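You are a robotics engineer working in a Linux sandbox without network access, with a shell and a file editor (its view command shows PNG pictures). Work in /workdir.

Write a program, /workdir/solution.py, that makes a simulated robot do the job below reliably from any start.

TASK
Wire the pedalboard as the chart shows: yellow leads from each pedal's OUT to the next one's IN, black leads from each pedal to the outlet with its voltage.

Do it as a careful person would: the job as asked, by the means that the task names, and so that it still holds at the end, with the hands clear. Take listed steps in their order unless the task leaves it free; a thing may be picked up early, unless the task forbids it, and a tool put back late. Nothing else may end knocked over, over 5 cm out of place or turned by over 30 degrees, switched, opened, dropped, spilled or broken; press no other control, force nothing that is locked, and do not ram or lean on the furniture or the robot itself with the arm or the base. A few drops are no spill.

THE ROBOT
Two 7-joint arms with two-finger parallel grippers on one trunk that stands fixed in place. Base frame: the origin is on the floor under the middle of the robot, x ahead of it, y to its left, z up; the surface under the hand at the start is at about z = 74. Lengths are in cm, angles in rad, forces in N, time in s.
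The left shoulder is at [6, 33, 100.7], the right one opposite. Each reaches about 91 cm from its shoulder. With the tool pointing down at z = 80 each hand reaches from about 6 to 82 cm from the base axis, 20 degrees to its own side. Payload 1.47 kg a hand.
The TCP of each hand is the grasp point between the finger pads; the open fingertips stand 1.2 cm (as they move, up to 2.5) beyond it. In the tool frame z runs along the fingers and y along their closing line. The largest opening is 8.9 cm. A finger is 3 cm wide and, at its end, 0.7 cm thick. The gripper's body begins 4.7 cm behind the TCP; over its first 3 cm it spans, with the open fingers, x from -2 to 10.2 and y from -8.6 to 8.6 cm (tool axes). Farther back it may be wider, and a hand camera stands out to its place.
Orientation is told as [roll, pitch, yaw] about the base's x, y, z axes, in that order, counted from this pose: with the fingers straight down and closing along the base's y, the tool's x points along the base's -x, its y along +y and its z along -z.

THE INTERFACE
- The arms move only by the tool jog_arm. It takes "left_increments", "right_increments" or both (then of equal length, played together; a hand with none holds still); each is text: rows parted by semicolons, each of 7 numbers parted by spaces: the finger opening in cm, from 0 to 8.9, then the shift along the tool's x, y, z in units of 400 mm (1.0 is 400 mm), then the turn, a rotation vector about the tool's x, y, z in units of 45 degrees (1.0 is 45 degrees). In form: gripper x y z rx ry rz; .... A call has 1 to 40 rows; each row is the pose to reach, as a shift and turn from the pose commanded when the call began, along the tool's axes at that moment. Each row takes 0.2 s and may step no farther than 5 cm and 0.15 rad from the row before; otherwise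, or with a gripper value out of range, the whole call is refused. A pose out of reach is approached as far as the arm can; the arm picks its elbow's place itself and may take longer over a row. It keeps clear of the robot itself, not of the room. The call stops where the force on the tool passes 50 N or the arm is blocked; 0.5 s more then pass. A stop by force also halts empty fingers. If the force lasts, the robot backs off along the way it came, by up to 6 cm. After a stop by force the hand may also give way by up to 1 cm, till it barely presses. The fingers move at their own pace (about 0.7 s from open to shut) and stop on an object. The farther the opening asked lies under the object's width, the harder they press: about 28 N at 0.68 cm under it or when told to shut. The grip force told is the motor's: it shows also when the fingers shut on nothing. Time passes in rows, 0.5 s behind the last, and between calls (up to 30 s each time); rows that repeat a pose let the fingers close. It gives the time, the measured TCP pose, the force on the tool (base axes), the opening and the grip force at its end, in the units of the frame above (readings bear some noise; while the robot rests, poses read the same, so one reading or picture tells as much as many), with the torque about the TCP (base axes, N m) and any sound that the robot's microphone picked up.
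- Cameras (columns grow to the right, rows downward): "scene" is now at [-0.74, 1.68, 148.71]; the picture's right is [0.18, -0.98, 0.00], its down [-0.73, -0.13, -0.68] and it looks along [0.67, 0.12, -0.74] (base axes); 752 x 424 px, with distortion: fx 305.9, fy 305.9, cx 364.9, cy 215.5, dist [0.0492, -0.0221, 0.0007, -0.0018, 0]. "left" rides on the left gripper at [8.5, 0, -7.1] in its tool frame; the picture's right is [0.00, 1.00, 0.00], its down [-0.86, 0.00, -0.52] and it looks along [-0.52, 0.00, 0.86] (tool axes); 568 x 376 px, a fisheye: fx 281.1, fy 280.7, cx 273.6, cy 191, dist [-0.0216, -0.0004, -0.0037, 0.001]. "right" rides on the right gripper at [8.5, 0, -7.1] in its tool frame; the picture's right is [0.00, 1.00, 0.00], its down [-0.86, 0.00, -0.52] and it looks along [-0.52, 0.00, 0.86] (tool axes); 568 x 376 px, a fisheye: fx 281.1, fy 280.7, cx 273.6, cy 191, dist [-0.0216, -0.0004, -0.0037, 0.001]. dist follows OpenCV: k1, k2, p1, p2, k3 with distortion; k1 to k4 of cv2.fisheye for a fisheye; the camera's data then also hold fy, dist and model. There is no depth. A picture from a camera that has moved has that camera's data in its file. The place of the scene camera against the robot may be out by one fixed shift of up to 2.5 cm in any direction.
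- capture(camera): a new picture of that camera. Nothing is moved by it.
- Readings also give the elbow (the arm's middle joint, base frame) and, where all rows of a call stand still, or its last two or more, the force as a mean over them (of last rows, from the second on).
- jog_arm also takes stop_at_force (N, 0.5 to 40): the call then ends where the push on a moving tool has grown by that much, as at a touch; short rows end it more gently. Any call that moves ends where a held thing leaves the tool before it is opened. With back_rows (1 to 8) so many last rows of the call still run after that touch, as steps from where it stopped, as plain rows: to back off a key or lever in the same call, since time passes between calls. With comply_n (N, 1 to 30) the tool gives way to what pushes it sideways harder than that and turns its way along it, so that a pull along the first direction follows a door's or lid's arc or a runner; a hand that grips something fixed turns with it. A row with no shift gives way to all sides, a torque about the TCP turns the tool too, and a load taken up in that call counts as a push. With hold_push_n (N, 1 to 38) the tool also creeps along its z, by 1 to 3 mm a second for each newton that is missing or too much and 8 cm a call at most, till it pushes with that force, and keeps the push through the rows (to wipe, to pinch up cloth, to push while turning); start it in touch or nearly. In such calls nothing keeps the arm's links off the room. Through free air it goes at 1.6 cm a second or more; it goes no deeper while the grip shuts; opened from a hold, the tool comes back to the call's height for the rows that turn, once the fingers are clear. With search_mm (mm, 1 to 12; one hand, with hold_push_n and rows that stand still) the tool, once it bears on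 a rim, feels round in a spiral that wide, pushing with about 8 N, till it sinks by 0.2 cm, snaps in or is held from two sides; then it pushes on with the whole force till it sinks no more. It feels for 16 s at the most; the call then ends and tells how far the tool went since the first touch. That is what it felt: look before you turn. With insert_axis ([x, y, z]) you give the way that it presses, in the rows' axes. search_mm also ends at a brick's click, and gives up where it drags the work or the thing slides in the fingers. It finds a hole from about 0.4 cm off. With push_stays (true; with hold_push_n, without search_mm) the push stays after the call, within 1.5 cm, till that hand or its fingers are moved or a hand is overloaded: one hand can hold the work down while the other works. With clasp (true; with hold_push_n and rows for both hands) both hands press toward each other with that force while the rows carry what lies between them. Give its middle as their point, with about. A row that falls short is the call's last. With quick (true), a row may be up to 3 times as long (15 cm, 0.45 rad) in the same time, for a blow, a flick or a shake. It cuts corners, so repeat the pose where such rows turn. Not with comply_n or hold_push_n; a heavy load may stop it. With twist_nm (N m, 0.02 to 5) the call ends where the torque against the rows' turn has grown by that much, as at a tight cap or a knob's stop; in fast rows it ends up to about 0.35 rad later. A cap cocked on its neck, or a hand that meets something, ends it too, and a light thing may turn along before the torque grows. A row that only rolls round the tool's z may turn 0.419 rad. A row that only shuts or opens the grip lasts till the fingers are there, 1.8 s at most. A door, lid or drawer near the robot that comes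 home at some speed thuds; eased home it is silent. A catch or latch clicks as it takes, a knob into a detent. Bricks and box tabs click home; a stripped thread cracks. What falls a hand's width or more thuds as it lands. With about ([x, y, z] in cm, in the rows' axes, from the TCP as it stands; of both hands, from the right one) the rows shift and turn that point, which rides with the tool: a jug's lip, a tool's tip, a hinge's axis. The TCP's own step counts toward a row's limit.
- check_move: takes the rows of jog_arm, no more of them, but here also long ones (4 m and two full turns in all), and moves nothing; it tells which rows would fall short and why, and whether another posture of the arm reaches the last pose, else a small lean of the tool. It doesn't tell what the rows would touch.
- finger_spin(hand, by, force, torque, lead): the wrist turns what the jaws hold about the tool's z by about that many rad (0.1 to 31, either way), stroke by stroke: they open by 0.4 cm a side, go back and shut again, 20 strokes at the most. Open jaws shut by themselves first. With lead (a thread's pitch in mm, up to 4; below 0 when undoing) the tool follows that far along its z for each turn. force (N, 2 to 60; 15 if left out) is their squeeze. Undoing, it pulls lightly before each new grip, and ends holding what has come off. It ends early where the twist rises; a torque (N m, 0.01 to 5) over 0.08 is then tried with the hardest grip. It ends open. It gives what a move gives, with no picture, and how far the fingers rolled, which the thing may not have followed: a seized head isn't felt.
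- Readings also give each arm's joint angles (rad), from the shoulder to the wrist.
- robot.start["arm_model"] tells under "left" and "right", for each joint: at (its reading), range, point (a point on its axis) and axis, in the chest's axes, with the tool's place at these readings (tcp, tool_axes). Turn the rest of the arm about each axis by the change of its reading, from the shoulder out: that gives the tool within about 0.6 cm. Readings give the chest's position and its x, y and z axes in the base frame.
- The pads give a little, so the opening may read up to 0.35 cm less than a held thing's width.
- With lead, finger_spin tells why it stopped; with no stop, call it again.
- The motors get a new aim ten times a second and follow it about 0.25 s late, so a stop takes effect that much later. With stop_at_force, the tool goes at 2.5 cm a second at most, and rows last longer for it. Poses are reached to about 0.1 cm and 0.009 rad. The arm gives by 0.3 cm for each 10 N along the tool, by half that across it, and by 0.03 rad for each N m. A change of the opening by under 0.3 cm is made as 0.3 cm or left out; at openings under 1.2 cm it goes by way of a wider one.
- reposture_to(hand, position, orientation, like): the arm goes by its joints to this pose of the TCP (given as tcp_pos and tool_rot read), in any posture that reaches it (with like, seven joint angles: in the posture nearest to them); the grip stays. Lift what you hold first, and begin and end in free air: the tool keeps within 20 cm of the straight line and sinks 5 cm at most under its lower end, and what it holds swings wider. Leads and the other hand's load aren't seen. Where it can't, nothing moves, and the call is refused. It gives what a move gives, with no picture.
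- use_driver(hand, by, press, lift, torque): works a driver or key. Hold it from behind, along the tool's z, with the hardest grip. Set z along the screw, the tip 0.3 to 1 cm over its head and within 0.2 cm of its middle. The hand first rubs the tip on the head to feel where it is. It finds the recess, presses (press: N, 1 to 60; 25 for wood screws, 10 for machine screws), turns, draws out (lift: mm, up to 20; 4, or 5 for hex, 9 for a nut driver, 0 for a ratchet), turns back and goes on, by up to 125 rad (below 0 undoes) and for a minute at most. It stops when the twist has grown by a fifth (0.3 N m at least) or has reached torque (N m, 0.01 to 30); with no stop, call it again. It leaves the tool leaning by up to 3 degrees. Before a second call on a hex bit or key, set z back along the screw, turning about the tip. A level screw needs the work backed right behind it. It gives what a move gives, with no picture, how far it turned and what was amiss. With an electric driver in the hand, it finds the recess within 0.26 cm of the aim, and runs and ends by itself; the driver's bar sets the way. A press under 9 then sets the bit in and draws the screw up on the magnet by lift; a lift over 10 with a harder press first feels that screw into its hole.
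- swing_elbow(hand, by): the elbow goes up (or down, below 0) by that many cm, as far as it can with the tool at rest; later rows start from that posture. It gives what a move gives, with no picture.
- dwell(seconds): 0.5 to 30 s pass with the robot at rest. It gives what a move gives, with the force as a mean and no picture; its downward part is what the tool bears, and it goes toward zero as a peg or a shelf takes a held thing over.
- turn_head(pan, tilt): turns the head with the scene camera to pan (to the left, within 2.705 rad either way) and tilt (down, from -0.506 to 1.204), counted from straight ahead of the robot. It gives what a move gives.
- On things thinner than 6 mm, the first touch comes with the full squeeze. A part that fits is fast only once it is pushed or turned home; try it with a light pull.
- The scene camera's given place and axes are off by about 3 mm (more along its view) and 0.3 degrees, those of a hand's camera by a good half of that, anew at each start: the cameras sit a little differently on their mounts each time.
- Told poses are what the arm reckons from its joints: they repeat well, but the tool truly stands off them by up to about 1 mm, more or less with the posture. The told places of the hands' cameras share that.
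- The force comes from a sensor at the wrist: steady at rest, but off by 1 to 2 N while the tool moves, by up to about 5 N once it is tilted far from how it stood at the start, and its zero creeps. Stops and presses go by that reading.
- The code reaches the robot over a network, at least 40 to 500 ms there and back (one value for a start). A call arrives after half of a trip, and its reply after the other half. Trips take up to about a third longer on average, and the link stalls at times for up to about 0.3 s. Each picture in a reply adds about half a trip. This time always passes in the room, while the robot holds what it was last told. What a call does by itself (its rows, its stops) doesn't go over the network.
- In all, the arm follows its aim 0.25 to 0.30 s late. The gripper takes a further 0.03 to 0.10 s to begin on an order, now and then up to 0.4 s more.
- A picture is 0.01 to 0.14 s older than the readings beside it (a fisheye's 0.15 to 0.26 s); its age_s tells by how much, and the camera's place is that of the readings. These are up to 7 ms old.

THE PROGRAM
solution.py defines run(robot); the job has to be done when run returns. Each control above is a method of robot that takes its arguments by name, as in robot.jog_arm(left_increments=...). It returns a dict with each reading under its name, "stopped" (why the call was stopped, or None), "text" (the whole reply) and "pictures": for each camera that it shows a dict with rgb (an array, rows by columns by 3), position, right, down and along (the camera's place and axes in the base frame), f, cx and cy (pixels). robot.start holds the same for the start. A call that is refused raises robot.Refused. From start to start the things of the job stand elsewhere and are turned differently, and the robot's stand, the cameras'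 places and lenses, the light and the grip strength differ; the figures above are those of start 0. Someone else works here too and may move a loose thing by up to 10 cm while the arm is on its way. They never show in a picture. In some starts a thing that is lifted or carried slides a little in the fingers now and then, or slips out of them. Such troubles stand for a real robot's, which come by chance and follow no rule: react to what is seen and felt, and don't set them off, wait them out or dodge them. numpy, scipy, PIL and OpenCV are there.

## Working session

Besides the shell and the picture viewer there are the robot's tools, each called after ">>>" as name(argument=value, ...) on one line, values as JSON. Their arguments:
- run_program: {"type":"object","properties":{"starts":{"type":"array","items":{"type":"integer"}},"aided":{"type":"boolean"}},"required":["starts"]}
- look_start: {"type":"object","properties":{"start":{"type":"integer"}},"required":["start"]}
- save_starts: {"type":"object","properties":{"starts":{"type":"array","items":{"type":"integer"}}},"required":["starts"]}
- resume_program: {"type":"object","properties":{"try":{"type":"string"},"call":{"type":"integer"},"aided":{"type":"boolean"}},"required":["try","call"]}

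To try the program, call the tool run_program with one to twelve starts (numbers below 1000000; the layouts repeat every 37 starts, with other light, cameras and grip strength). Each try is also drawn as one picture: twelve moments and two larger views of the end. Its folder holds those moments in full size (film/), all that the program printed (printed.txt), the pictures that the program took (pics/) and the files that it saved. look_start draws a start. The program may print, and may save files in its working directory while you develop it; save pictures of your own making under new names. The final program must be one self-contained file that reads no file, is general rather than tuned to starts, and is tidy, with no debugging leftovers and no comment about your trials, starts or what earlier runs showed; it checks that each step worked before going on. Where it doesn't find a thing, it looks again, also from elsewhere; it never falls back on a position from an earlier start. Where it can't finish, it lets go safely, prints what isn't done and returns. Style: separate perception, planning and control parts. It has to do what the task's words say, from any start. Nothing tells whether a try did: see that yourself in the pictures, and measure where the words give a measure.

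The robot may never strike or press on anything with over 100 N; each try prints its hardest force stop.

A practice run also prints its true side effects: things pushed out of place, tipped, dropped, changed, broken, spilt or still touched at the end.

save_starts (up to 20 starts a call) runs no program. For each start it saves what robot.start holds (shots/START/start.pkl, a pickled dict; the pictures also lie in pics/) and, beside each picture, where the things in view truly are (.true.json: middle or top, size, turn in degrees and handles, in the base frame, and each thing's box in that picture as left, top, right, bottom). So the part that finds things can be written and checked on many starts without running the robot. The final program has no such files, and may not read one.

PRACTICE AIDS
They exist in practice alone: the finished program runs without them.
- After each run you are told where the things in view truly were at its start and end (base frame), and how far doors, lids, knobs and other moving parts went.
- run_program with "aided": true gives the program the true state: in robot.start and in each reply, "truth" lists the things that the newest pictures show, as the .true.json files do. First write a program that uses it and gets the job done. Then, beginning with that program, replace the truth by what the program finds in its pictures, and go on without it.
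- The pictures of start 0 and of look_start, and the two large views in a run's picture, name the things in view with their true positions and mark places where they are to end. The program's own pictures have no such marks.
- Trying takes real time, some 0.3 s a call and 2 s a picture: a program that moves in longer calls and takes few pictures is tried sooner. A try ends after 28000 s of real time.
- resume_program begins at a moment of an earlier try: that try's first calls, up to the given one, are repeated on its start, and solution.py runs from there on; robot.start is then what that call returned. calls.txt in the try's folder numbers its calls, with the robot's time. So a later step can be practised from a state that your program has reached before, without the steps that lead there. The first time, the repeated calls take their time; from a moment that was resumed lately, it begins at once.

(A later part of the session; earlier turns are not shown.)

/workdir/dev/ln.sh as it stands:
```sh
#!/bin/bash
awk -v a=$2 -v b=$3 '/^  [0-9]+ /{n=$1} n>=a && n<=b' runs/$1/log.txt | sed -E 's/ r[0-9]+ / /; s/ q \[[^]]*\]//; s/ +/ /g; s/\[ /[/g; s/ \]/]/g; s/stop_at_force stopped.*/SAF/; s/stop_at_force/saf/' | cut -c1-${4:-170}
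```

```bash
cd /workdir && dev/ln.sh 041_start234 218 300 210 | cut -c1-210 | head -130
```

```text
 218 r jog2 t348 [55.05 -6.71 86.51] err [0.04 -0.04 0.01] h0.02/0.02 tilt0.246 F [-0.3 0.7 0.5] gap 2.04 
 219 r jog4 t350 [54.95 -6.64 92.98] err [-0.06 0.03 -0.02] h0.02/0.02 tilt0.242 F [-0.5 0.3 0.] gap 8.88 
 220 l jog1 t351 [62.57 10.95 86.49] err [0.02 0.03 -0.01] h-0.37/-0.37 tilt0.127 F [-0.2 -0.1 -0.2] gap 0.00 
 221 l jog4 t353 [62.65 10.87 92.97] err [0.1 -0.05 -0.03] h-0.37/-0.37 tilt0.125 F [-0.3 0.3 -0.3] gap 8.88 
 222 l travel0 t355 [35.97 52. 103.63] err [-0.03 0.01 -0.08] h0.50/0.50 tilt0.197 F [-0.1 -0.2 0.] gap 8.88 
LINK ('DELAY OUT', 'REVERB IN') attempt 2 empty []
LINK ('FUZZ 9V', 'POWER 9V') attempt 0 empty ['FUZZ 9V', 'POWER 9V']
 223 r travel0 t357 [35.92 -52.06 103.71] err [-0.08 -0.05 0.] h-0.50/-0.50 tilt0.202 F [-0.6 0.5 0.1] gap 8.88 
 224 l travel0 t358 [44. 42.39 99.39] err [0.01 -0.02 -0.11] h0.02/0.02 tilt0.323 F [-0.3 0.2 -0.3] gap 8.88 
 [shot 27 call 225]
FIRST 4 [-11.22 42.48] 2.53 twin [-13.49 39.22] cost 8.38 ('left', 'FUZZ 9V', np.float64(0.0), np.True_) [8.4, 10.4, 11.8, 13.0]
 226 l travel0 t367 [46.39 54.26 93.] err [-0.01 -0.03 0.] h2.53/2.53 tilt0.105 F [-0.2 0. 0.3] gap 8.88 
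 227 l jog3 t368 [46.51 54.31 83.5] err [0.11 0.02 0.] h2.53/2.53 tilt0.101 F [0. 0.3 0.] gap 2.84 
 [shot 28 call 228]
HOVER (array([0.02, 0.09, 0.]), np.float64(0.01), np.float32(1.0)) (np.float64(0.0), 2.4, 0.1)
 RUNIN [[0.0, 0.0, 0.0], [0.03, 2.4, 0.0], [0.05, 3.8, 0.0]]
 229 l jog3 t369 [46.34 54.37 78.57] err [-0.08 -0.03 -0.1] h2.53/2.54 tilt0.096 F [-0.1 0.1 0.] gap 2.44 
 230 l jog7 t371 [46.44 54.42 76.75] err [0.02 0.02 0.08] h2.54/2.54 tilt0.096 F [0. 0.2 0.1] gap 2.44 saf 
 231 l jog1 t372 [46.44 54.42 76.76] err [0. 0. 0.01] h2.54/2.54 tilt0.096 F [0. 0.4 0.1] gap 1.20 
 [shot 29 call 232]
HOLD 1.20 [2.19 0.01 2.38] [-0.04 -0.01]
 233 l jog15 t376 [46.56 54.43 83.99] err [0.12 0.01 -0.01] h2.54/2.54 tilt0.096 F [0.2 0. -0.5] gap 1.20 saf 
CARRY hoist False
 234 l jog40 t384 [43.86 35.8 84.66] err [-0.06 0.01 0.] h0.15/0.15 tilt0.096 F [0.2 -0.1 -0.1] gap 1.20 saf 
 235 l jog17 t388 [51.21 34.89 84.67] err [0.03 -0.08 0.01] h0.02/0.02 tilt0.096 F [0.3 -0.5 -0.2] gap 1.20 saf 
 [shot 30 call 236]
HOLD 1.20 [2.16 0. 2.38] [0.08 -0.05]
BOARD [57.66 12.6 2.58] -0.13
STEADY [4.31 4.46] 0.73 0.30
 237 r travel0 t392 [61.97 17.08 93.08] err [0.12 -0.1 0.08] h0.73/0.73 tilt0.300 F [-0.2 0.7 0.] gap 8.88 
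 238 r jog3 t394 [61.76 17.27 86.42] err [-0.09 0.09 -0.12] h0.73/0.73 tilt0.298 F [-0.2 0.7 0.1] gap 0.00 
 239 r jog8 t396 [61.88 17.19 84.26] err [0.03 0.01 0.02] h0.73/0.73 tilt0.298 F [-0.1 0.6 -0.1] gap 0.00 saf 
 240 r jog11 t398 [61.84 17.19 83.78] err [-0.01 0.01 0.74] h0.73/0.73 tilt0.296 F [-0.5 0.4 0.8] gap 0.00 SAF
 241 l jog1 t399 [52.92 34.98 84.61] err [-0.11 0.09 -0.06] h0.03/0.03 tilt0.096 F [-0.2 0. -0.2] gap 1.20 
 242 l jog8 t401 [53.05 34.86 80.94] err [0.02 -0.03 0.05] h0.03/0.03 tilt0.096 F [-0.4 0.1 0.1] gap 1.20 saf 
 243 l jog6 t403 [53.89 34.88 80.88] err [-0.34 -0.04 -0.01] h0.02/0.03 tilt0.091 F [-0.6 -0.1 -0.2] gap 1.20 SAF
 244 r nudge3 t404 [61.76 17.12 83.8] err [1.03 0.37 3.04] h0.73/0.00 tilt0.340 F [4.5 -0.1 27.] gap 0.00 
 PUSH 0.74 [-0.2 -0.2 -0.3] -0.01 -0.01 1.20 other [-0.3 0.5 0.]
 245 l nudge2 t405 [53.89 34.87 80.87] err [-0.4 -0.01 0.] h0.02/0.00 tilt0.092 F [-7.7 0.5 2.8] gap 1.20 
 PUSH 0.74 [-7.3 0.4 2.7] -0.00 -0.01 1.20 other [5. 0. 26.4]
 246 l nudge2 t406 [54.05 34.87 80.9] err [-0.64 -0.05 -0.09] h0.03/0.00 tilt0.089 F [-12.4 -0.3 3.9] gap 1.20 
 PUSH 0.58 [-12. -0.4 3.8] -0.01 0.01 1.20 other [5.2 0.2 26.3]
 247 l nudge2 t407 [54.15 34.9 80.91] err [-0.94 -0.02 -0.25] h0.02/0.00 tilt0.084 F [-17.6 -0.4 5.] gap 1.20 
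 PUSH 0.48 [-17.2 -0.5 4.9] -0.01 -0.00 1.20 other [5.4 0.4 26.2]
 248 l nudge2 t408 [54.54 34.89 80.91] err [-0.95 -0.04 -0.47] h0.03/0.00 tilt0.084 F [-13.5 -0.6 -0.4] gap 1.20 heard: snap
 PUSH 0.09 [-13.1 -0.7 -0.5] -0.01 0.00 1.20 other [5.1 0.1 26.4]
 249 l jog3 t409 [54.52 34.89 80.89] err [-0.02 0. -0.02] h0.03/0.03 tilt0.091 F [1. 0.4 -1.2] gap 1.20 
 250 r jog3 t410 [61.74 17.1 83.81] err [-0.02 -0.02 0.01] h0.73/0.73 tilt0.345 F [-0.5 0.3 0.3] gap 0.00 
INSERT {'snap'} off [-0.11 -0.05 0.] tilt -0.01 yaw 0.00
 251 l jog1 t412 [54.52 34.89 80.89] err [0. 0. 0.] h0.03/0.03 tilt0.091 F [-0.1 0.1 -0.1] gap 1.88 
 252 l jog2 t413 [54.49 34.9 86.54] err [-0.03 0.01 0.04] h0.03/0.03 tilt0.091 F [-0.2 0.1 0.] gap 1.88 
 253 l jog4 t414 [54.59 34.92 93.02] err [0.07 0.03 0.02] h0.03/0.03 tilt0.093 F [-0.4 0.2 0.1] gap 8.88 
 254 r jog1 t415 [61.78 17.17 86.48] err [0.04 0.07 -0.02] h0.73/0.73 tilt0.347 F [-0.2 1.1 0.1] gap 0.00 
 255 r jog4 t416 [61.79 17.02 92.91] err [0.05 -0.08 -0.09] h0.73/0.73 tilt0.340 F [-0.2 0.6 -0.2] gap 8.88 
 256 r travel0 t419 [35.95 -52.03 103.73] err [-0.05 -0.02 0.02] h-0.50/-0.50 tilt0.197 F [-0.2 0.5 0.] gap 8.88 
LINK ('FUZZ 9V', 'POWER 9V') attempt 1 empty ['POWER 9V']
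 257 l travel0 t420 [36.82 45.49 99.48] err [0.02 0.01 -0.02] h0.02/0.03 tilt0.330 F [0.4 -0.3 0.2] gap 8.88 
 [shot 31 call 258]
 MATES 25.00 expected 2 [([-14.7, 38.2], 2.2, 1.0, 11.8, -0.7), ([-10.2, 27.4], -2.8, 0.96, 28.9, 0.0), ([-7.8, 24.7], -2.9, 0.91, 39.1, -12.1)]
 259 l travel0 t424 [44.62 50.63 99.58] err [-0.05 -0.05 0.08] h0.02/0.03 tilt0.332 F [-0.1 -0.2 0.1] gap 8.88 
 [shot 32 call 260]
 MATES 33.50 expected 2 [([-14.7, 38.1], 2.2, 1.0, 14.1, -3.1), ([-10.2, 27.4], -2.8, 0.94, 26.7, -18.7), ([-8.2, 24.5], -2.8, 0.96, 25.2, -19.3)]
 261 l travel0 t428 [34.27 24.37 99.57] err [-0.08 -0.04 0.07] h0.03/0.03 tilt0.330 F [-0.3 0.1 0.1] gap 8.88 
 [shot 33 call 262]
 MATES 22.50 expected 2 [([-14.7, 38.0], 2.1, 0.98, 16.9, -9.1), ([-8.1, 24.3], -2.9, 0.95, 15.8, -10.0), ([-10.1, 27.2], -2.8, 0.9, 17.2, -10.8)]
 263 l travel0 t431 [30.83 42.35 99.52] err [-0.05 0.03 0.02] h0.03/0.03 tilt0.326 F [-0.2 0.2 0.] gap 8.88 
 [shot 34 call 264]
 MATES 25.00 expected 2 [([-14.7, 38.2], 2.2, 1.0, 15.8, -8.0), ([-8.1, 24.6], -2.9, 0.98, 39.1, -19.3), ([-10.1, 27.4], -2.8, 0.95, 25.9, -18.7)]
 grasp ('left', np.float64(0.0), np.True_, np.float64(0.1908250216550269))
 265 l travel0 t436 [42.59 49.41 92.95] err [-0.03 -0.02 -0.05] h2.21/2.20 tilt0.103 F [-0.6 0. 0.] gap 8.88 
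 266 l jog3 t438 [42.57 49.38 83.55] err [-0.05 -0.05 0.05] h2.20/2.20 tilt0.101 F [0. 0.6 0.1] gap 2.76 
 [shot 35 call 267]
HOVER (array([-0.03, 0. , 0.]), np.float64(-0.01), np.float32(1.0)) (np.float64(0.0), 2.4, 0.1)
 RUNIN [[0.0, 0.0, 0.0], [0.03, 2.4, 0.0], [0.05, 3.8, 0.0]]
 268 l jog3 t439 [42.63 49.5 78.67] err [0.06 0.08 0.] h2.19/2.19 tilt0.092 F [-0.2 0.3 0.2] gap 2.36 
 269 l jog8 t441 [42.58 49.36 76.63] err [0.01 -0.06 -0.04] h2.19/2.19 tilt0.101 F [0.2 0.3 0.2] gap 2.36 saf 
 270 l jog1 t442 [42.56 49.35 76.64] err [-0.02 -0.01 0.01] h2.19/2.19 tilt0.101 F [-0.4 0. 0.2] gap 1.20 
 [shot 36 call 271]
HOLD 1.20 [2.24 0. 2.28] [-0.14 0.06]
 272 l jog15 t446 [42.54 49.38 84.03] err [-0.02 0.03 0.03] h2.19/2.19 tilt0.105 F [0.1 0.2 -0.2] gap 1.20 saf 
CARRY hoist False
 273 l jog40 t455 [47.71 31.3 84.5] err [0.09 -0.04 -0.04] h0.98/0.98 tilt0.105 F [-0.2 0.3 -0.4] gap 1.20 saf 
 274 l jog30 t461 [51.69 17.13 84.61] err [0.07 0.03 0.07] h0.03/0.03 tilt0.105 F [0. 0.5 -0.7] gap 1.20 saf 
 [shot 37 call 275]
HOLD 1.20 [2.1 0. 2.26] [0.07 -0.03]
BOARD [57.67 12.53 2.04] -0.09
STEADY [8.85 -14.49] 0.47 0.10
 276 r travel0 t464 [66.91 -1.7 92.9] err [0.1 0.07 -0.1] h0.48/0.47 tilt0.098 F [-0.5 0.4 -0.3] gap 8.88 
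 277 r jog3 t465 [66.71 -1.84 86.5] err [-0.1 -0.07 0.09] h0.47/0.47 tilt0.105 F [-0.7 0.7 0.1] gap 0.00 
 278 r jog8 t467 [66.85 -1.82 84.07] err [0.04 -0.05 -0.04] h0.48/0.47 tilt0.096 F [-0.4 0.7 -0.1] gap 0.00 saf 
 279 r jog10 t469 [66.86 -1.73 83.56] err [0.05 0.04 0.65] h0.48/0.47 tilt0.092 F [-0.6 0.4 0.6] gap 0.00 SAF
 280 l jog1 t470 [53.63 17.22 84.51] err [0.04 0.12 -0.1] h0.02/0.02 tilt0.100 F [-0.4 0.6 -0.2] gap 1.20 
 281 l jog8 t472 [53.58 17.08 80.83] err [-0.01 -0.02 0.06] h0.02/0.02 tilt0.100 F [-0.4 0.5 0.] gap 1.20 saf 
 282 l jog7 t474 [54.37 17.17 80.77] err [-0.42 0.04 -0.] h0.02/0.02 tilt0.094 F [-0.9 1.7 0.3] gap 1.20 SAF
 283 r nudge3 t475 [66.76 -1.74 83.6] err [1.09 0.29 3.05] h0.48/0.00 tilt0.131 F [5.4 0.3 29.8] gap 0.00 
 PUSH 0.82 [-0.5 1.2 0.3] -0.01 0.00 1.20 other [-0.4 0.5 0.]
 284 l nudge2 t476 [54.37 17.15 80.77] err [-0.4 -0.08 -0.01] h0.03/0.00 tilt0.094 F [-7.8 3.4 1.1] gap 1.20 
 PUSH 0.82 [-7.4 2.9 1.1] -0.01 0.01 1.20 other [5.7 0.3 29.5]
 285 l nudge2 t477 [54.5 17.18 80.74] err [-0.67 -0.2 -0.09] h0.02/0.00 tilt0.101 F [-11.5 2.6 2.4] gap 1.20 
 PUSH 0.69 [-11.1 2.1 2.4] 0.00 -0.00 1.20 other [6. 0.4 29.3]
 286 l nudge2 t478 [54.9 17.22 80.76] err [-0.66 -0.27 -0.18] h0.02/0.00 tilt0.098 F [-11.4 1. 1.4] gap 1.20 heard: snap
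 PUSH 0.29 [-11. 0.5 1.4] -0.00 -0.00 1.20 other [5.6 0.3 29.4]
 287 l jog3 t479 [54.88 17.21 80.74] err [-0.02 -0.01 -0.02] h0.02/0.02 tilt0.105 F [0.1 3. -1.1] gap 1.20 
 288 r jog3 t481 [66.75 -1.78 83.6] err [-0.01 -0.04 0.] h0.47/0.48 tilt0.131 F [-0.6 0.7 -0.2] gap 0.00 
INSERT {'snap'} off [-0.31 0.08 -0.03] tilt 0.00 yaw -0.00
 289 l jog1 t482 [54.92 17.08 80.87] err [0.04 -0.13 0.13] h0.02/0.02 tilt0.105 F [-0.3 0.1 0.1] gap 1.88 
 290 l jog2 t483 [54.9 17.09 86.49] err [-0.02 0.01 -0.01] h0.02/0.02 tilt0.105 F [0.1 0.5 0.] gap 1.88 
 291 l jog4 t485 [54.99 17.19 92.82] err [0.07 0.11 -0.18] h0.02/0.02 tilt0.105 F [-0.4 0.4 -0.4] gap 8.88 
 292 r jog1 t486 [66.7 -1.72 86.61] err [-0.05 0.06 0.11] h0.47/0.47 tilt0.134 F [-0.3 0.7 0.8] gap 0.00 
 293 r jog4 t488 [66.72 -1.78 92.76] err [-0.03 0. -0.24] h0.48/0.47 tilt0.126 F [-0.3 0.4 -0.9] gap 8.88 
 294 r travel0 t490 [36.12 -51.95 103.7] err [0.12 0.06 -0.01] h-0.50/-0.50 tilt0.201 F [-0.4 0.6 -0.1] gap 8.88 
LINK ('FUZZ 9V', 'POWER 9V') attempt 2 empty []
LINK ('REVERB 24V', 'POWER 24V') attempt 0 empty ['REVERB 24V', 'POWER 24V']
 295 l travel0 t493 [36.12 51.93 103.75] err [0.12 -0.06 0.04] h0.50/0.50 tilt0.200 F [0. 0.2 -0.3] gap 8.88 
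 296 r travel0 t495 [45.32 -17.6 99.48] err [0.03 0.13 -0.02] h0.02/0.02 tilt0.330 F [-0.2 0.5 0.2] gap 8.88 
 [shot 38 call 297]
FIRST 4 [-10.55 -26.38] 2.61 twin [-8.17 -32.39] cost 6.09 ('right', 'REVERB 24V', np.float64(0.0), np.True_) [6.1, 6.6, 13.1, 13.1]
 298 r travel0 t504 [48.63 -14.52 93.02] err [-0.02 0.05 0.02] h2.61/2.61 tilt0.101 F [-0.6 0.4 0.2] gap 8.88 
 299 r jog3 t505 [48.66 -14.59 83.47] err [0.01 -0.02 -0.03] h2.61/2.61 tilt0.098 F [-1.1 0.2 -0.1] gap 2.76 
 [shot 39 call 300]
HOVER (array([-0.02, -0.56, 0.]), np.float64(0.0), np.float32(0.98)) (np.float64(0.0), 2.4, 0.1)
 RUNIN [[0.0, 0.0, 0.0], [0.03, 2.4, 0.0], [0.05, 3.8, 0.0]]
```

```bash
cd /workdir && cat src/30_plan.py
```

```text
# -------------------------------------------------------------------- planning

CARRY_RISE, HOVER_RISE, CLEAR_RISE, TRAVEL_RISE = 8.5, 9.5, 12.5, 19.0
LEAST_MARGIN, CROWDED, HANDS_APART = 1.5, 0.07, 16.4
GRIP_BACK, BACK_OUT, HANGING_TILT = 2.2, 4.0, 0.6
HAUL_RISE, HAUL_SWINGS = 9.5, (1.45, 0.3, -0.7, 1.55)


def reach_margin(shoulder, pose):
    """How far the wrist is inside the shell that the arm reaches."""
    fingers = pose.axes[:, 2]
    way = shoulder - (pose.at - 24.7 * fingers)
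    span = np.hypot(np.linalg.norm(np.cross(way, fingers)) - 7.6, way @ fingers)
    return min(64.9 - span, span - 12.0)


def reach_cost(shoulder, *poses):
    margin = min(reach_margin(shoulder, pose) for pose in poses)
    return np.inf if margin < LEAST_MARGIN else 0.3 * ramp(margin, 5.0, LEAST_MARGIN)


def within_reach(shoulder, pose):
    """The nearest pose at this height that the arm reaches with ease."""
    outward = ahead(bearing(pose.at - shoulder))
    for shift in sorted(np.arange(-40, 20.0), key=abs):
        if reach_margin(shoulder, pose.moved(shift * outward)) > 2.5:
            return pose.moved(shift * outward)
    return pose


def unwound(shoulder, at, heading):
    """This heading, with the whole turns that keep the wrist within its range."""
    azimuth = bearing(at - shoulder)
    return azimuth + wrap(heading - azimuth)


def hits_board(pose, opening, board, taken):
    """Whether the gripper at this pose would touch the board, a pedal or a seated plug."""
    half = opening / 2
    outline = [(1.6, half + 0.7, 2.5), (1.6, half + 1.2, 1.8), (1.6, half + 1.3, 0.0), (1.6, half + 1.9, -1.4),
               (1.5, 4.6, -2.6), (1.5, 5.8, -3.8)]
    parts = [box_corners((-x, 0, x), np.linspace(-y, y, 7), (z,)) for x, y, z in outline]
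    parts.append(box_corners(np.linspace(-3.0, 10.2, 8), np.linspace(-7, 7, 9), (-4.7,)))
    points = pose.at + np.concatenate(parts) @ pose.axes.T
    (u, v), rise, spare = board.local(points), points[:, 2] - TABLE_Z, 0.5
    over = board.distance(points) < spare + 0.3
    hit = (over & (rise < PEDAL_RISE + spare)) | (over & (u > 2.0) & (rise < KNOB_RISE + spare))
    for socket in taken:
        hit |= (u > -BARREL - BOOT - spare) & (u < 0) & (abs(v - SOCKETS[socket]) < 1.1) & (rise < SOCKET_RISE + 1.1)
    return hit.any()


def plan_order(board, plugs):
    """The links in the order of work, each with the place along the board at which to look for its lead.

    The patch leads, whose loose plugs these are, are used from left to right as they lie,
    but a link whose finished loop would cover the next lead waits until that one is used.
    """
    us, vs = board.local(np.reshape([plug.middle for plug in plugs], (-1, 3)))
    places = np.percentile(vs, (100, 50, 0)) if len(plugs) > 4 else [1.3 * link.place for link in PATCH_LINKS]

    def covers(link, place):
        return np.any((us > -16) & (vs < place - 5) & (vs > SOCKETS[link.sockets[1]] - 3.5))

    return dict(sorted(zip(PATCH_LINKS, places), key=lambda pair: covers(*pair))
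                + [(link, 30 * np.sign(link.place)) for link in POWER_LINKS])


def plan_steadying(board, socket, shoulder):
    """Poses, best first, at which the hand of this shoulder bears on a bare top while the other works at the socket."""
    poses = []
    for u, v in BARE_TOPS:
        apart, touch = np.sign(shoulder[1]) * (v - SOCKETS[socket]), board.point(u, v, PEDAL_RISE)
        for tilt in np.arange(0.1, 0.9, 0.1) if apart > HANDS_APART else ():
            pose = Pose(touch, bearing(touch - shoulder), tilt)
            pose = pose.moved(-pose.axes @ [-1.2, 0.0, FINGER_REACH])
            if reach_margin(shoulder, pose.moved(5.0 * UP)) > 3.0:
                poses.append((0.1 * apart + 0.6 * max(18.0 - apart, 0) + 2 * tilt, pose))
                break
    return [pose for _, pose in sorted(poses, key=lambda pair: pair[0])]


@dataclass
class Grasp:
    """One way to take a plug; direct if the same hand can also seat it."""
    hand: str
    plug: Plug
    socket: str
    pose: Pose
    opening: float
    crowding: float
    direct: bool
    cost: float


def hold_for(kind, tilt, back, aside):
    """The hold with the fingertips just off the table and the pads' middle so far back from the shoulder."""
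    lift = 0.06 + 1.2 * np.sin(tilt)
    held = Held(kind, np.array([0.0, aside, FINGER_REACH - (kind.radius - lift) / np.cos(tilt)]), tilt)
    held.shoulder = held.shoulder + back * held.way
    return held


def plan_grasp(table, plug, socket, arm, taken):
    """This arm's best way to take the plug for that socket, or None."""
    board, kind, grasps = table.board, plug.kind, []
    heading = unwound(arm.shoulder, plug.middle, plug.heading)
    steadied = 0.0 if plan_steadying(board, socket, arm.shoulder * [1, -1, 1]) else np.inf
    for tilt, back, (slack, shift) in itertools.product((0.1, 0.25), (GRIP_BACK, 2.5),
                                                        ((1.2, 0.0), (0.8, 0.0), (1.0, 0.2), (1.0, -0.2))):
        held, opening = hold_for(kind, tilt, back, arm.camera_bias), 2 * kind.radius + slack
        aside = shift * ahead(heading + np.pi / 2)
        pose = held.pose_for(plug.shoulder + aside, heading)
        cost = reach_cost(arm.shoulder, pose)
        if np.isinf(cost) or hits_board(pose, opening, board, taken):
            continue
        onward = steadied + reach_cost(arm.shoulder, held.pose_for(board.socket(socket), board.heading))
        crowding = table.crowding(plug.along(-back), heading, kind.radius + 0.4, opening / 2 + 0.85, shift)
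        cost += min(onward, 2.5) + 12 * crowding + 2 * tilt + 0.3 * back - 0.2 * slack + 0.2 * abs(shift) - 0.62
        grasps.append(Grasp(arm.hand, plug, socket, pose, opening, crowding, np.isfinite(onward), cost))
    return min(grasps, key=lambda grasp: grasp.cost, default=None)


def plan_run_in(table, grasp, arm, taken):
    """How far ahead of the grasp the fingers are to come down, to slide back from there; and the crowding there.

    From above the plug, a cord that arches over it shows behind it. Sliding fingers push such a cord away.
    """
    plug, options = grasp.plug, []
    for run in (0.0, 2.4, 3.8):
        landing = grasp.pose.moved(run * ahead(plug.heading))
        if not run or is_free(landing, grasp.opening, table.board, arm, taken):
            under, behind = (table.crowding(plug.along(run - GRIP_BACK - back), plug.heading, plug.kind.radius + 0.4,
                                            grasp.opening / 2 + 0.85, 0.0) for back in (0.0, 2.0))
            under = under if run else grasp.crowding
            options.append((under + 0.5 * behind + 0.012 * run, run, under))
    log('  RUNIN', np.array(options).round(2).tolist())  #DEV
    return min(options)[1:]


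def cord_costs(table, plug, plugs):
    """The other plugs that show clearly, each with the cost of following this plug's cord to it."""
    others = [other for other in plugs if other is not plug and other.score > 0.65]
    _, reached = table.follow(plug.kind, plug.tail, plug.heading + np.pi, others)
    return {other: cost for other, (cost, _) in zip(others, reached)}


def find_twin(table, plug, plugs):
    """The other plug of a loose lead: the one its cord runs to, else the one that lies beside it."""
    costs = {other: min(cost, 9 + 2 * abs(np.linalg.norm(other.middle - plug.middle) - 4.0)
                        + 2 * abs((other.middle - plug.middle) @ ahead(plug.heading))
                        + 4 * abs(wrap(other.heading - plug.heading)))
             for other, cost in cord_costs(table, plug, plugs).items()}
    return min(costs, key=costs.get) if min(costs.values(), default=np.inf) < 16 else None


def without_untouched(table, plugs, bystanders):
    """The plugs and the bystanders, each without the leads that still lie with both ends where they lay."""
    in_place = [plug for plug in plugs if any(plug.is_like(other) for other in bystanders)]
    untouched = [plug for plug in in_place if find_twin(table, plug, in_place)]
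    return [[plug for plug in group if not any(plug.is_like(other) for other in untouched)]
            for group in (plugs, bystanders)]


def rate_mates(table, kind, anchor, plugs, bystanders, ties):
    """What one view tells of the other end of the lead in the anchor socket, as (doubt, cord's path, plug or None).

    A plug is the mate if the cord leads to it far better than to any other loose plug. It is the mate too
    if there is one plug more within the cord's reach than the bystanders account for, and it fits best by far.
    The ties gather, over the views, how well each plug's cord leads to another loose plug.
    """
    tail = table.board.tail(anchor)
    plugs, bystanders = without_untouched(table, plugs, bystanders)
    near, expected = ([plug for plug in group if np.linalg.norm(plug.tail - tail) < kind.cord + 2]
                      for group in (plugs, bystanders))
    shown, reached = table.follow(kind, tail, table.board.heading + np.pi, near)
    ties.update({plug: min([25.0, *cord_costs(table, plug, plugs).values()]) for plug in near})
    merits = [min(tie for other, tie in ties.items() if other.is_like(plug)) - min(cost, 25.0)
              - 10 * any(plug.is_like(other) for other in bystanders) - 10 * ramp(plug.score, 0.75, 0.55)
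              for plug, (cost, _) in zip(near, reached)]
    log('  MATES', len(shown) / 2, 'expected', len(expected), [(np.array(table.board.local(p.middle)).round(1).tolist(), round(float(p.heading), 1), round(float(p.score), 2), round(float(c), 1), round(float(m), 1)) for p, (c, _), m in zip(near, reached, merits)])  #DEV
    guesses = [(40 - 0.25 * len(shown), shown, None)]
    if near:
        best, (second, first) = np.argmax(merits), sorted(merits + [-np.inf])[-2:]
        cost, path = reached[best]
        surplus = sum(plug.score > 0.72 for plug in near) > len(expected)
        if first > 10 and first > second + 4:
            guesses.append((0.0, path, near[best]))
        elif surplus and first > -5 and first > second + 10:
            guesses.append((min(cost, 22) - 14, path if cost < 60 else shown, near[best]))
        elif first > -5 and cost < 22:
            guesses.append((cost + 8, path, None))
    return min(guesses, key=lambda guess: guess[0])


def runs_under_board(table, ends):
    """Whether the cord of these plugs runs under the board, where it may lie round a foot."""
    paths = [table.follow(end.kind, end.tail, end.heading + np.pi)[0] for end in ends]
    paths = [path[:int(2 * ends[0].kind.cord / len(ends))] for path in paths]
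    lost = [path[-1] + 3.0 * ahead(bearing(path[-1] - path[-4])) for path in paths if 4 < len(path) < 28]
    return table.board.distance(np.vstack(paths + lost)).min() < 1.0


def is_overlaid(ends, plugs):
    """Whether another lead's bend lies across a leg of the lead with these plugs, and would be lifted with it."""
    backs = np.arange(0, 0.42 * ends[0].kind.cord, 0.5)
    legs = {plug: plug.along(-BARREL - BOOT - backs) for plug in plugs}
    return any(np.any(np.linalg.norm(legs[end][:, None] - legs[other], axis=2)[backs[:, None] + 3 < backs] < 0.7)
               for end in ends for other in plugs if other not in ends and other.score > 0.75)


def find_stray(table, kind):
    """The path of a cord as far as it shows outside the finished ones, or None."""
    u, v = table.board.local(table.grid)
    cord = table.yellow if kind is PATCH else table.black * table.dark_line
    outside = ramp(np.maximum(abs(v) - 23, -u - 19), 0, 4) * (table.hidden == 0)
    evidence = cv2.blur(cord, (3, 3)) * outside * (table.room[1] > 1.5) * (u < BOARD_DEPTH)
    if evidence.max() < 0.5:
        return None
    point, headings = table.grid.reshape(-1, 3)[evidence.argmax()], np.radians(np.arange(0, 180, 10))
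    lines = point + np.linspace(-1.5, 1.5, 13)[:, None, None] * ahead(headings)
    heading = headings[table.read(cord, lines).mean(0).argmax()]
    halves = [table.follow(kind, point, heading + turn)[0] for turn in (np.pi, 0)]
    back, forth = (half[np.cumsum(table.read(outside, half) == 0) == 0] for half in halves)
    return np.vstack([back[::-1], forth[1:]]) if len(back) + len(forth) > 14 else None


def plan_draw(table, plug):
    """How far a patch lead is to be drawn pin first, to come out from under a power lead that lies across it."""
    path = table.follow(plug.kind, plug.tail, plug.heading + np.pi)[0][:int(2 * plug.kind.cord) - 6]
    behind, side = (plug.tail - path) @ ahead(plug.heading), ahead(run_of(path) + np.pi / 2)
    black = cv2.dilate(table.black * table.dark_line, disc(7))
    crossed = (behind > 2.0) & np.all([table.read(black, path + out * side) > 0.6 for out in (-1.7, 0, 1.7)], axis=0)
    return behind.max() - behind[crossed].min() + 3.5 if plug.kind is PATCH and crossed.any() else 0.0


def open_ground(table, points):
    """How well a plug could be taken at each of these places: 0 at best, else below."""
    from_leads, from_edge = (table.read(layer, points) for layer in table.room)
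    from_board = table.board.distance(points)
    return (np.minimum(from_leads - 3.5, 0) + np.minimum(from_board - 10, 0) * 0.6
            + np.minimum(from_edge - 6, 0) * ramp(from_board, 5, 7))


def spots_before(board):
    return board.point(*box_corners(np.arange(-26, -7.0), np.arange(-42, 43.0), (0,))[:, :2].T)


def plan_set_down(table, near, shoulders, tether=None):
    """A bare spot near this one within reach of all these shoulders, and within a tether (point, length)."""
    spots = spots_before(table.board)
    score = open_ground(table, spots) + 0.5 * open_ground(table, spots + 2.5 * ahead(table.board.heading))
    score -= 0.05 * np.linalg.norm((spots - near)[:, :2], axis=1)
    for shoulder in shoulders:
        distance = np.linalg.norm((spots - shoulder)[:, :2], axis=1)
        score -= np.maximum(distance - 65, 0) + np.maximum(30 - distance, 0)
    if tether:
        score -= 2 * np.maximum(np.linalg.norm(spots - tether[0], axis=1) - tether[1], 0)
    return spots[score.argmax()]


def plan_lift(board, kind, shoulder, start):
    """The poses that take a held lead out from the board and up over the table until it hangs free."""
    u, v = board.local(start.at)
    up = start.risen(10.0)
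    high = replace(start, at=board.point(-18, np.clip(v, -28, 28), kind.cord + 8))
    return [up, within_reach(shoulder, up.moved(-max(u + 17, 0) * ahead(board.heading))), within_reach(shoulder, high)]


def plan_hauls(board, kind, shoulder, start):
    """Ways to draw a lead out flat from round a foot of the board, each with the poses that slacken it first."""
    v, hauls = board.local(start.at)[1], []
    foot = board.point(1.5, FOOT_PLACE * np.sign(v) if abs(v) > 15 else v, HAUL_RISE)
    for swing in HAUL_SWINGS:
        way = board.heading + np.pi - np.sign(v) * swing
        slack, taut = (foot + length * ahead(way) for length in (18.0, kind.cord + 7))
        heading = unwound(shoulder, taut, way)
        hauls.append([within_reach(shoulder, Pose(at, heading, start.tilt)) for at in (slack, taut)])
    return hauls


def plan_landing(table, kind, socket, shoulder, tried):
    """Where the lower plug of a hanging lead is to touch down: on bare table, a cord's length from the socket."""
    spots, tail = spots_before(table.board), table.board.tail(socket)
    score = np.mean([open_ground(table, spots + share * (tail - spots)) for share in (0.0, 0.15, 0.3)], axis=0)
    score -= 0.5 * abs(np.linalg.norm(spots - tail, axis=1) - (kind.cord - 1))
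    score -= 0.3 * abs(table.board.local(spots)[0] + 19)
    score -= 0.3 * np.maximum(np.linalg.norm((spots - shoulder)[:, :2], axis=1) - 62, 0)
    for spot in tried:
        score -= 2.0 * ramp(np.linalg.norm(spots - spot, axis=1), 6, 2)
    return spots[score.argmax()]


def laying_arc(kind, shoulder, landing, goal):
    """The poses that lay a hanging lead out from the landing to the goal, taut, so that it can't fold up."""
    over = Pose(landing + (kind.cord + 8) * UP, goal.heading, HANGING_TILT)
    span = np.linalg.norm((goal.at - landing)[:2])
    arc = [over.toward(goal, share).risen(np.sqrt(max((kind.cord + 6 - 5 * share) ** 2 - (share * span) ** 2, 150)))
           for share in (0.25, 0.5, 0.75, 0.9)]
    return [within_reach(shoulder, pose) for pose in [over] + arc] + [goal]


@dataclass
class Cord:
    """A cord as one view shows it: its path, with each point's distance along it from the loose plug's middle.

    The plug is None if it doesn't show; the tether is where the other end is fast, if it is.
    """
    kind: Kind
    path: np.ndarray
    leashes: np.ndarray
    plug: Plug = None
    tether: np.ndarray = None

    @property
    def arcs(self):
        """Each point's distance along the cord from its other end."""
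        return self.kind.cord + STUB - self.leashes


@dataclass
class Lay:
    """A new way for a cord to lie: the place and the turn for each point of its path, and its plug's place."""
    points: np.ndarray
    turns: np.ndarray
    plug: np.ndarray


def run_of(path):
    """The heading at each point of a path, counting whole turns."""
    return np.unwrap(bearing(np.gradient(ndimage.gaussian_filter1d(path, 1.5, axis=0, mode='nearest'), axis=0)))


def is_on_top(table, point):
    return table.read(table.room[1], point[None])[0] > 0.8


def shifted_lays(table, cord):
    """A loose lead moved as it is, so that its plug comes to other places."""
    spots = spots_before(table.board)
    apart = np.linalg.norm(spots - cord.plug.middle, axis=1)
    best = np.argsort(0.1 * apart + 9 * (apart < 5) - open_ground(table, spots))[:150:5]
    return [Lay(cord.path + spot - cord.plug.middle, np.zeros(len(cord.path)), spot) for spot in spots[best]]


def trailed_lays(cord):
    """A cord dragged straight off from where it is lost to sight, so that its hidden plug comes after it."""
    end = cord.path[cord.leashes.argmin()]
    return [Lay(end + np.outer(cord.leashes + out, way), np.zeros(len(cord.path)), end + out * way)
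            for out in (4.0, 7.0, 11.0) for way in ahead(np.radians(np.arange(0, 360, 15)))]


def swung_lays(board, cord):
    """A lead with one plug seated, led straight out and then round a wide bend, which it keeps by itself."""
    steps, outward = np.arange(0, cord.kind.cord + STUB, 0.5), board.heading + np.pi
    index, run = np.minimum(np.round(2 * cord.arcs).astype(int), len(steps) - 1), run_of(cord.path)
    bent, lays = run - run[0] + wrap(run[0] - outward), []
    for share, side, swing in itertools.product((0.3, 0.45, 0.55), (-1, 1), np.radians(np.arange(50, 131, 20))):
        bend = side * swing * ramp(steps - share * cord.kind.cord, -5, 5)
        points = cord.tether - SOCKET_RISE * UP + 0.47 * np.cumsum(ahead(outward + bend), axis=0)
        lays.append(Lay(points[index], bend[index] - bent, points[-1]))
    return lays


@dataclass
class Tug:
    """Where to pinch a cord, or else a plug, and where to take it, so that the plug comes to lie on bare table."""
    hand: str
    pinch: Pose
    opening: float
    cost: float
    plug: Plug = None
    goal: Pose = None


def pinch_at(point, heading, tilt=0.0):
    """The pose with the fingertips on the table at this place."""
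    tips = Pose(point, heading, tilt).risen(1.2 * abs(np.sin(tilt)))
    return tips.moved(-FINGER_REACH * tips.axes[:, 2])


def is_free(pose, opening, board, arm, taken):
    return (abs(pose.heading - bearing(pose.at - arm.shoulder)) < 3.15
            and np.isfinite(reach_cost(arm.shoulder, pose)) and not hits_board(pose, opening, board, taken))


def cord_pinches(table, cord, arm, taken):
    """This arm's pinches on the cord, each with the index of its point on the path."""
    kind, run, pinches = cord.kind, run_of(cord.path), []
    for k in np.flatnonzero((cord.leashes > 4.5) & (cord.leashes < kind.cord - 8))[::2]:
        point = table.view.flatten(cord.path[k], TABLE_Z + kind.cord_radius)
        cost = 30 * table.crowding(point, run[k], kind.cord_radius + 0.45, 1.8, 0.0) + 0.2 * cord.leashes[k]
        if is_on_top(table, point):
            pinches += [(Tug(arm.hand, pinch_at(point, heading), 2.2, cost), k)
                        for heading in wrap(run[k]) + np.pi * np.arange(-2, 3)]
    return [(tug, k) for tug, k in pinches if is_free(tug.pinch, tug.opening, table.board, arm, taken)]


def plug_pinches(table, plug, arm, taken):
    """This arm's best pinches on a plug, anywhere on its barrel and with the hand leaning as it has to."""
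    opening, pinches = 2 * plug.kind.radius + 1.0, []
    for heading in plug.heading + np.pi * np.arange(-2, 3):
        options = []
        for back, tilt in itertools.product((3.0, 2.2, 1.3, 0.4, -0.4), (0.0, 0.25, -0.25, 0.45)):
            pinch = pinch_at(plug.along(-back), heading, tilt)
            if is_free(pinch, opening, table.board, arm, taken):
                crowding = table.crowding(plug.along(-back), heading, plug.kind.radius + 0.4, opening / 2 + 0.85, 0.0)
                cost = 1.0 + 30 * crowding + abs(tilt) + 0.2 * abs(back - 1.3)
                options.append(Tug(arm.hand, pinch, opening, cost, plug))
        pinches += sorted(options, key=lambda tug: tug.cost)[:2]
    return pinches


def plan_tugs(table, cord, lays, arm, taken):
    """This arm's tugs on a lead, by its cord or by the plug if that is known, toward one of the lays."""
    grounds, tugs = open_ground(table, np.array([lay.plug for lay in lays])), []
    pinches = cord_pinches(table, cord, arm, taken)
    pinches += [(tug, -1) for tug in plug_pinches(table, cord.plug, arm, taken)] if cord.plug else []
    for (tug, k), (lay, ground) in itertools.product(pinches, zip(lays, grounds)):
        goal = pinch_at(lay.plug if tug.plug else lay.points[k], tug.pinch.heading + lay.turns[k], tug.pinch.tilt)
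        turn, travel = abs(lay.turns[k]), np.linalg.norm(goal.at - tug.pinch.at)
        cost = tug.cost - ground + 0.2 * turn + 3 * max(turn - 2.6, 0) + 0.05 * travel * bool(tug.plug)
        slack = cord.tether is None or tug.plug or np.linalg.norm((goal.at - cord.tether)[:2]) < cord.arcs[k]
        if slack and is_on_top(table, goal.at) and is_free(goal, tug.opening, table.board, arm, taken):
            tugs.append(replace(tug, goal=goal, cost=cost + 0.01 * np.linalg.norm(tug.pinch.at - arm.shoulder)))
    return tugs
```

```bash
cd /workdir && cat dev/t_f.py; python -m dev.t_f -20,8,15,50 041s234:27 31 32 46
```

```text
from dev.t_m import *
# python -m dev.t_f u0,u1,v0,v1 run:shot shot ...
args=sys.argv[1:]; u0,u1,v0,v1=map(float,args.pop(0).split(','))
ims=[]
for spec in args:
    if ':' in spec: d,spec=spec.split(':'); d=d if '_' in d else d.replace('s','_start')
    im=flat(d,int(spec),u0=u0,u1=u1,v0=v0,v1=v1,sc=380/(v1-v0)); cv2.putText(im,d,(45,15),0,0.45,(255,0,0),1); ims.append(im)
save('v/a.png',mont(ims,4))
```

View /workdir/v/a.png

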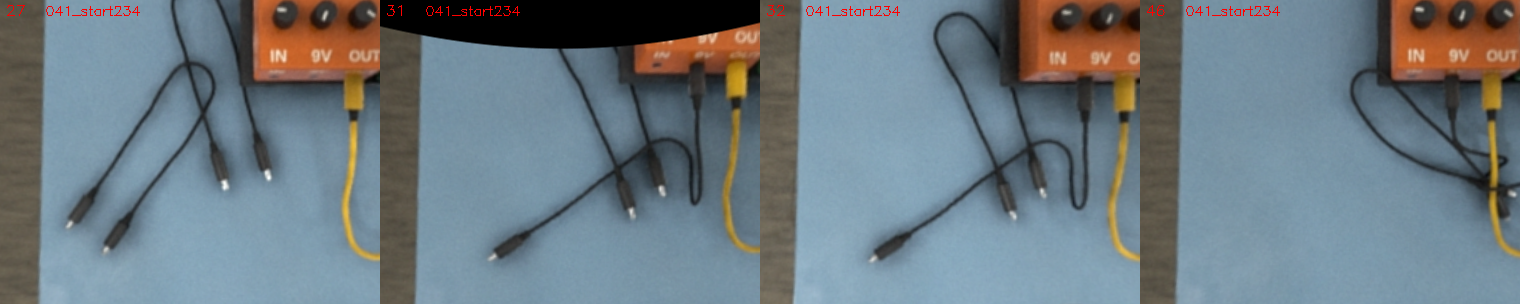

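```bash
cd /workdir && dev/ln.sh 041_start234 736 800 200 | cut -c1-200; python -m dev.t_f -28,6,-25,35 041s234:97 111 117 124 136 142 147 150
```

```text
 737 l travel0 t1341 [40.98 8.84 92.99] err [-0. 0.03 -0.01] h-1.52/-1.51 tilt0.101 F [0.4 0.8 0.] gap 8.88 
 738 l jog3 t1342 [41.04 8.79 83.57] err [0.06 -0.02 0.07] h-1.52/-1.51 tilt0.098 F [0.5 0.5 -0.2] gap 2.76 
 [shot 112 call 739]
HOVER (array([0.06, 0.1 , 0.]), np.float64(-0.04), np.float32(0.9)) (np.float64(0.058823529411764705), 2.4, 0.1)
 RUNIN [[0.07, 0.0, 0.06], [0.18, 2.4, 0.12], [0.13, 3.8, 0.06]]
 740 l jog3 t1344 [41.12 8.61 78.59] err [-0.03 -0. -0.08] h-1.54/-1.55 tilt0.100 F [0.6 0.7 -0.6] gap 2.36 
 741 l jog7 t1346 [41.17 8.65 76.7] err [0.02 0.04 0.03] h-1.55/-1.55 tilt0.098 F [0.5 0.7 -0.3] gap 2.36 saf 
 742 l jog1 t1347 [41.17 8.65 76.69] err [0. 0. -0.01] h-1.55/-1.55 tilt0.098 F [0.4 0.6 -0.2] gap 1.20 
 [shot 113 call 743]
HOLD 1.20 [2.23 0. 2.32] [0.04 -0.07]
 744 l jog15 t1350 [41.17 8.61 84.01] err [0. -0.04 0.01] h-1.55/-1.55 tilt0.100 F [0.5 0.4 -0.8] gap 1.16 saf 
CARRY hoist False
 745 l jog25 t1356 [51.25 14.05 84.65] err [0.02 0.02 0.06] h0.03/0.03 tilt0.098 F [0.5 0.4 -0.4] gap 1.20 saf 
 [shot 114 call 746]
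HOLD 1.20 [2.27 0. 2.32] [0.04 -0.01]
BOARD [57.52 12.61 3.16] -0.07
STEADY [8.88 -19.15] 0.41 0.10
 747 r travel0 t1359 [67.01 -6.37 93.01] err [0.01 -0.12 0.01] h0.41/0.41 tilt0.098 F [-0.8 0.4 0.4] gap 8.84 
 748 r jog3 t1361 [66.95 -6.15 86.42] err [-0.05 0.1 0.01] h0.41/0.41 tilt0.105 F [-0.8 0.3 0.2] gap 0.00 
 749 r jog8 t1363 [67.06 -6.22 84.16] err [0.06 0.03 0.05] h0.42/0.41 tilt0.097 F [-0.8 0.4 0.3] gap 0.00 saf 
 750 r jog11 t1366 [67.03 -6.24 83.55] err [0.03 0.01 0.64] h0.41/0.41 tilt0.096 F [-1. 0.2 0.7] gap 0.00 SAF
 751 l jog2 t1367 [53.34 14.03 84.61] err [-0.01 0. -0.04] h0.03/0.03 tilt0.100 F [0.4 0.7 -0.4] gap 1.16 
 752 l jog8 t1369 [53.34 14.05 80.79] err [-0.01 0.02 -0.03] h0.03/0.03 tilt0.098 F [0.7 0.6 -0.6] gap 1.16 saf 
 753 l jog7 t1371 [54.06 14.09 80.85] err [-0.49 0.03 0.03] h0.03/0.03 tilt0.098 F [-0.5 0.5 -0.2] gap 1.16 SAF
 754 r nudge3 t1372 [66.93 -6.27 83.6] err [1.11 0.24 3.05] h0.41/0.00 tilt0.133 F [3.5 0.1 31.] gap 0.00 
 PUSH 0.88 [-1.2 -0.1 0.4] -0.00 0.00 1.16 other [-0.7 0.5 0.]
 755 l nudge2 t1373 [54.08 14.03 80.92] err [-0.38 -0.07 0.05] h0.03/0.00 tilt0.091 F [-7.2 1.6 3.2] gap 1.16 
 PUSH 0.87 [-7.9 1. 3.8] -0.01 0.00 1.16 other [3.8 0.1 30.6]
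 756 l nudge2 t1374 [54.1 14.05 80.94] err [-0.76 -0.12 -0.1] h0.03/0.00 tilt0.083 F [-14.1 1. 4.8] gap 1.16 
 PUSH 0.85 [-14.8 0.4 5.4] -0.02 -0.00 1.16 other [4.2 0.3 30.5]
 757 l jog3 t1375 [54.22 14. 81.23] err [0.12 -0.05 0.29] h0.03/0.03 tilt0.091 F [-0.1 0.9 3.3] gap 1.16 
 758 r jog3 t1376 [66.88 -6.29 83.6] err [-0.05 -0.02 0.] h0.41/0.41 tilt0.131 F [-0.7 0.6 0.1] gap 0.00 
INSERT set() off [-0.73 -0.08 0.41] tilt -0.01 yaw -0.00
 759 l jog2 t1377 [53.3 14.02 80.97] err [-0.12 0.05 -0.26] h0.03/0.03 tilt0.082 F [0.3 0.4 -0.6] gap 1.16 
 760 l jog1 t1378 [53.33 14.03 80.8] err [-0.02 0. -0.02] h0.03/0.03 tilt0.096 F [0.7 0.3 -0.6] gap 1.16 saf 
 761 l jog7 t1380 [54.1 14.04 80.87] err [-0.45 -0.02 0.05] h0.04/0.03 tilt0.092 F [-0.2 0.7 -0.6] gap 1.16 SAF
 762 l jog3 t1386 [54.24 13.98 81.17] err [0.14 -0.06 0.3] h0.03/0.04 tilt0.098 F [-1.1 1. -0.3] gap 1.16 hold_push_n,search_mm,insert_axis,about stopped in row 3 (left hand): it sank and bears again,
 763 r nudge3 t1388 [66.82 -6.31 83.64] err [1.15 0.25 3.04] h0.41/0.00 tilt0.169 F [2.9 -0.2 30.8] gap 0.00 
 PUSH 0.71 [-1.8 0.7 0.3] -0.00 0.00 1.16 other [-0.8 0.7 0.2]
 764 l nudge2 t1388 [54.25 13.96 81.2] err [-0.39 -0.07 0.02] h0.03/0.00 tilt0.090 F [-10.2 2.5 5.] gap 1.16 
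 PUSH 0.70 [-10.9 2.2 5.6] -0.01 0.00 1.16 other [3.4 -0.1 30.4]
 765 l nudge2 t1389 [54.31 13.99 81.22] err [-0.72 -0.17 -0.22] h0.03/0.00 tilt0.081 F [-15.5 1.9 3.6] gap 1.16 
 PUSH 0.64 [-16.2 1.6 4.2] -0.02 -0.00 1.16 other [3.6 0. 30.2]
 766 l nudge2 t1390 [54.33 13.99 81.2] err [-1.1 -0.27 -0.43] h0.03/0.00 tilt0.082 F [-21.7 1.2 3.4] gap 1.16 
 PUSH 0.62 [-22.4 0.9 4.] -0.02 -0.00 1.16 other [3.8 0. 30.]
 767 l nudge2 t1391 [54.36 14. 81.18] err [-1.47 -0.35 -0.63] h0.03/0.00 tilt0.087 F [-25.2 0.9 1.7] gap 1.16 
 PUSH 0.59 [-25.9 0.6 2.3] -0.01 -0.00 1.16 other [4. 0.2 29.8]
 768 l nudge2 t1392 [54.39 14.02 81.17] err [-1.84 -0.41 -0.75] h0.02/0.00 tilt0.086 F [-32.1 0.3 4.] gap 1.16 
 PUSH 0.56 [-32.8 0. 4.6] -0.01 -0.01 1.16 other [4.3 0.3 29.8]
 769 l jog3 t1394 [54.39 14.02 81.19] err [0. 0. 0.02] h0.02/0.02 tilt0.080 F [-2.1 1.5 1.2] gap 1.16 
 770 r jog3 t1395 [66.79 -6.32 83.66] err [-0.03 -0.01 0.02] h0.41/0.41 tilt0.167 F [-0.8 0.6 0.2] gap 0.00 
INSERT set() off [-0.56 -0.06 0.37] tilt -0.02 yaw -0.01
 771 l jog1 t1396 [54.39 14.01 81.19] err [0. -0.01 0.] h0.02/0.02 tilt0.082 F [0.4 0.6 -0.3] gap 1.84 
 [shot 115 call 772]
BOARD None None
 [shot 116 call 773]
BOARD [58.38 12.7 2.91] -0.12
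 774 l jog2 t1397 [55.6 14.11 80.69] err [0.06 -0.06 -0.11] h0.03/0.03 tilt0.100 F [-0.7 0.8 -0.3] gap 1.84 
 775 l jog1 t1399 [55.6 14.13 80.71] err [0. 0.02 0.02] h0.03/0.03 tilt0.101 F [0.6 0.6 -0.6] gap 0.00 
 776 l jog1 t1400 [55.6 14.12 80.71] err [0. -0.01 0.] h0.03/0.03 tilt0.099 F [0.4 0.4 -0.5] gap 1.88 
 777 l jog2 t1401 [55.63 14.18 86.5] err [0.03 0.06 0.] h0.03/0.03 tilt0.099 F [0.1 0.6 -0.6] gap 1.88 
 778 l jog4 t1403 [55.56 14.12 92.97] err [-0.04 0. -0.03] h0.03/0.03 tilt0.099 F [0.5 0.4 -0.6] gap 8.88 
 779 r jog1 t1404 [66.83 -6.32 86.47] err [0.04 0. -0.03] h0.41/0.41 tilt0.167 F [-0.9 0.4 -0.1] gap 0.00 
 780 r jog4 t1406 [66.74 -6.35 92.94] err [-0.05 -0.03 -0.06] h0.41/0.41 tilt0.171 F [-0.9 0.5 0.] gap 8.88 
 781 r travel0 t1409 [36.04 -52.06 103.74] err [0.04 -0.05 0.03] h-0.50/-0.50 tilt0.204 F [-0.9 0.4 0.] gap 8.88 
LINK ('PHASER 18V', 'POWER 18V') attempt 1 empty ['POWER 18V']
 782 l travel0 t1410 [38.38 13.12 99.5] err [0.02 -0. 0.] h0.03/0.03 tilt0.330 F [0.5 0.8 -0.6] gap 8.88 
 [shot 117 call 783]
 MATES 35.50 expected 0 []
 784 l travel0 t1414 [46.45 8.37 99.5] err [-0.06 0.01 0.] h0.03/0.03 tilt0.330 F [0.3 0.8 -0.3] gap 8.88 
 [shot 118 call 785]
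MOVED
 786 l travel0 t1415 [51.94 30.12 100.01] err [-0.06 0.12 0.01] h-0.00/0.00 tilt0.545 F [0.8 0.9 -0.4] gap 8.88 
 [shot 119 call 787]
 788 l travel0 t1417 [35.88 52.03 103.76] err [-0.12 0.04 0.05] h0.50/0.50 tilt0.199 F [0.5 0.7 -0.7] gap 8.88 
 789 r travel0 t1420 [52.08 -15.03 99.98] err [0.08 -0.03 -0.02] h-0.00/0.00 tilt0.552 F [-1. 1. 0.2] gap 8.88 
 [shot 120 call 790]
BOARD [57.57 12.69 3.64] -0.05
BOARD [57.54 12.85 3.09] 0.11
 MATES 35.50 expected 0 []
 791 r travel0 t1424 [36.12 -51.97 103.69] err [0.12 0.04 -0.02] h-0.50/-0.50 tilt0.201 F [-1. 0.6 0.1] gap 8.88 
 792 l travel0 t1425 [33.79 34.16 99.52] err [-0.08 0.03 0.02] h0.03/0.03 tilt0.326 F [0.8 0.5 -0.4] gap 8.88 
 [shot 121 call 793]
 MATES 35.50 expected 0 []
 794 l travel0 t1429 [31.35 16.06 99.52] err [-0.08 0.02 0.02] h0.03/0.03 tilt0.334 F [0.3 0.6 -0.3] gap 8.88 
 [shot 122 call 795]
 MATES 35.50 expected 0 []
 grasp None
TUG ('left', array([-14.29, 2.24]), array([-14.14, -5.41]), np.float64(-0.2518038682885839), np.float64(-1.541680200474532), np.float64(2.639735824456702), 0.0, '')
 796 l travel0 t1433 [44.03 14.6 92.95] err [-0.01 0.07 -0.05] h-0.25/-0.25 tilt-0.002 F [-0.1 0.4 -0.5] gap 8.88 
 797 l jog3 t1434 [44.01 14.44 83.57] err [-0.03 -0.09 0.07] h-0.25/-0.25 tilt-0.000 F [0.3 1.1 -0.9] gap 2.16 
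 [shot 123 call 798]
 SHIFT [0. 0. 0.]
 799 l jog3 t1436 [44.06 14.56 78.35] err [0.02 0.03 0.] h-0.25/-0.25 tilt0.000 F [0.2 0.5 0.] gap 2.16 
 800 l jog8 t1438 [44.01 14.52 76.53] err [-0.03 -0.01 0.18] h-0.25/-0.25 tilt0.000 F [0.4 0.6 -0.2] gap 2.16 SAF
```

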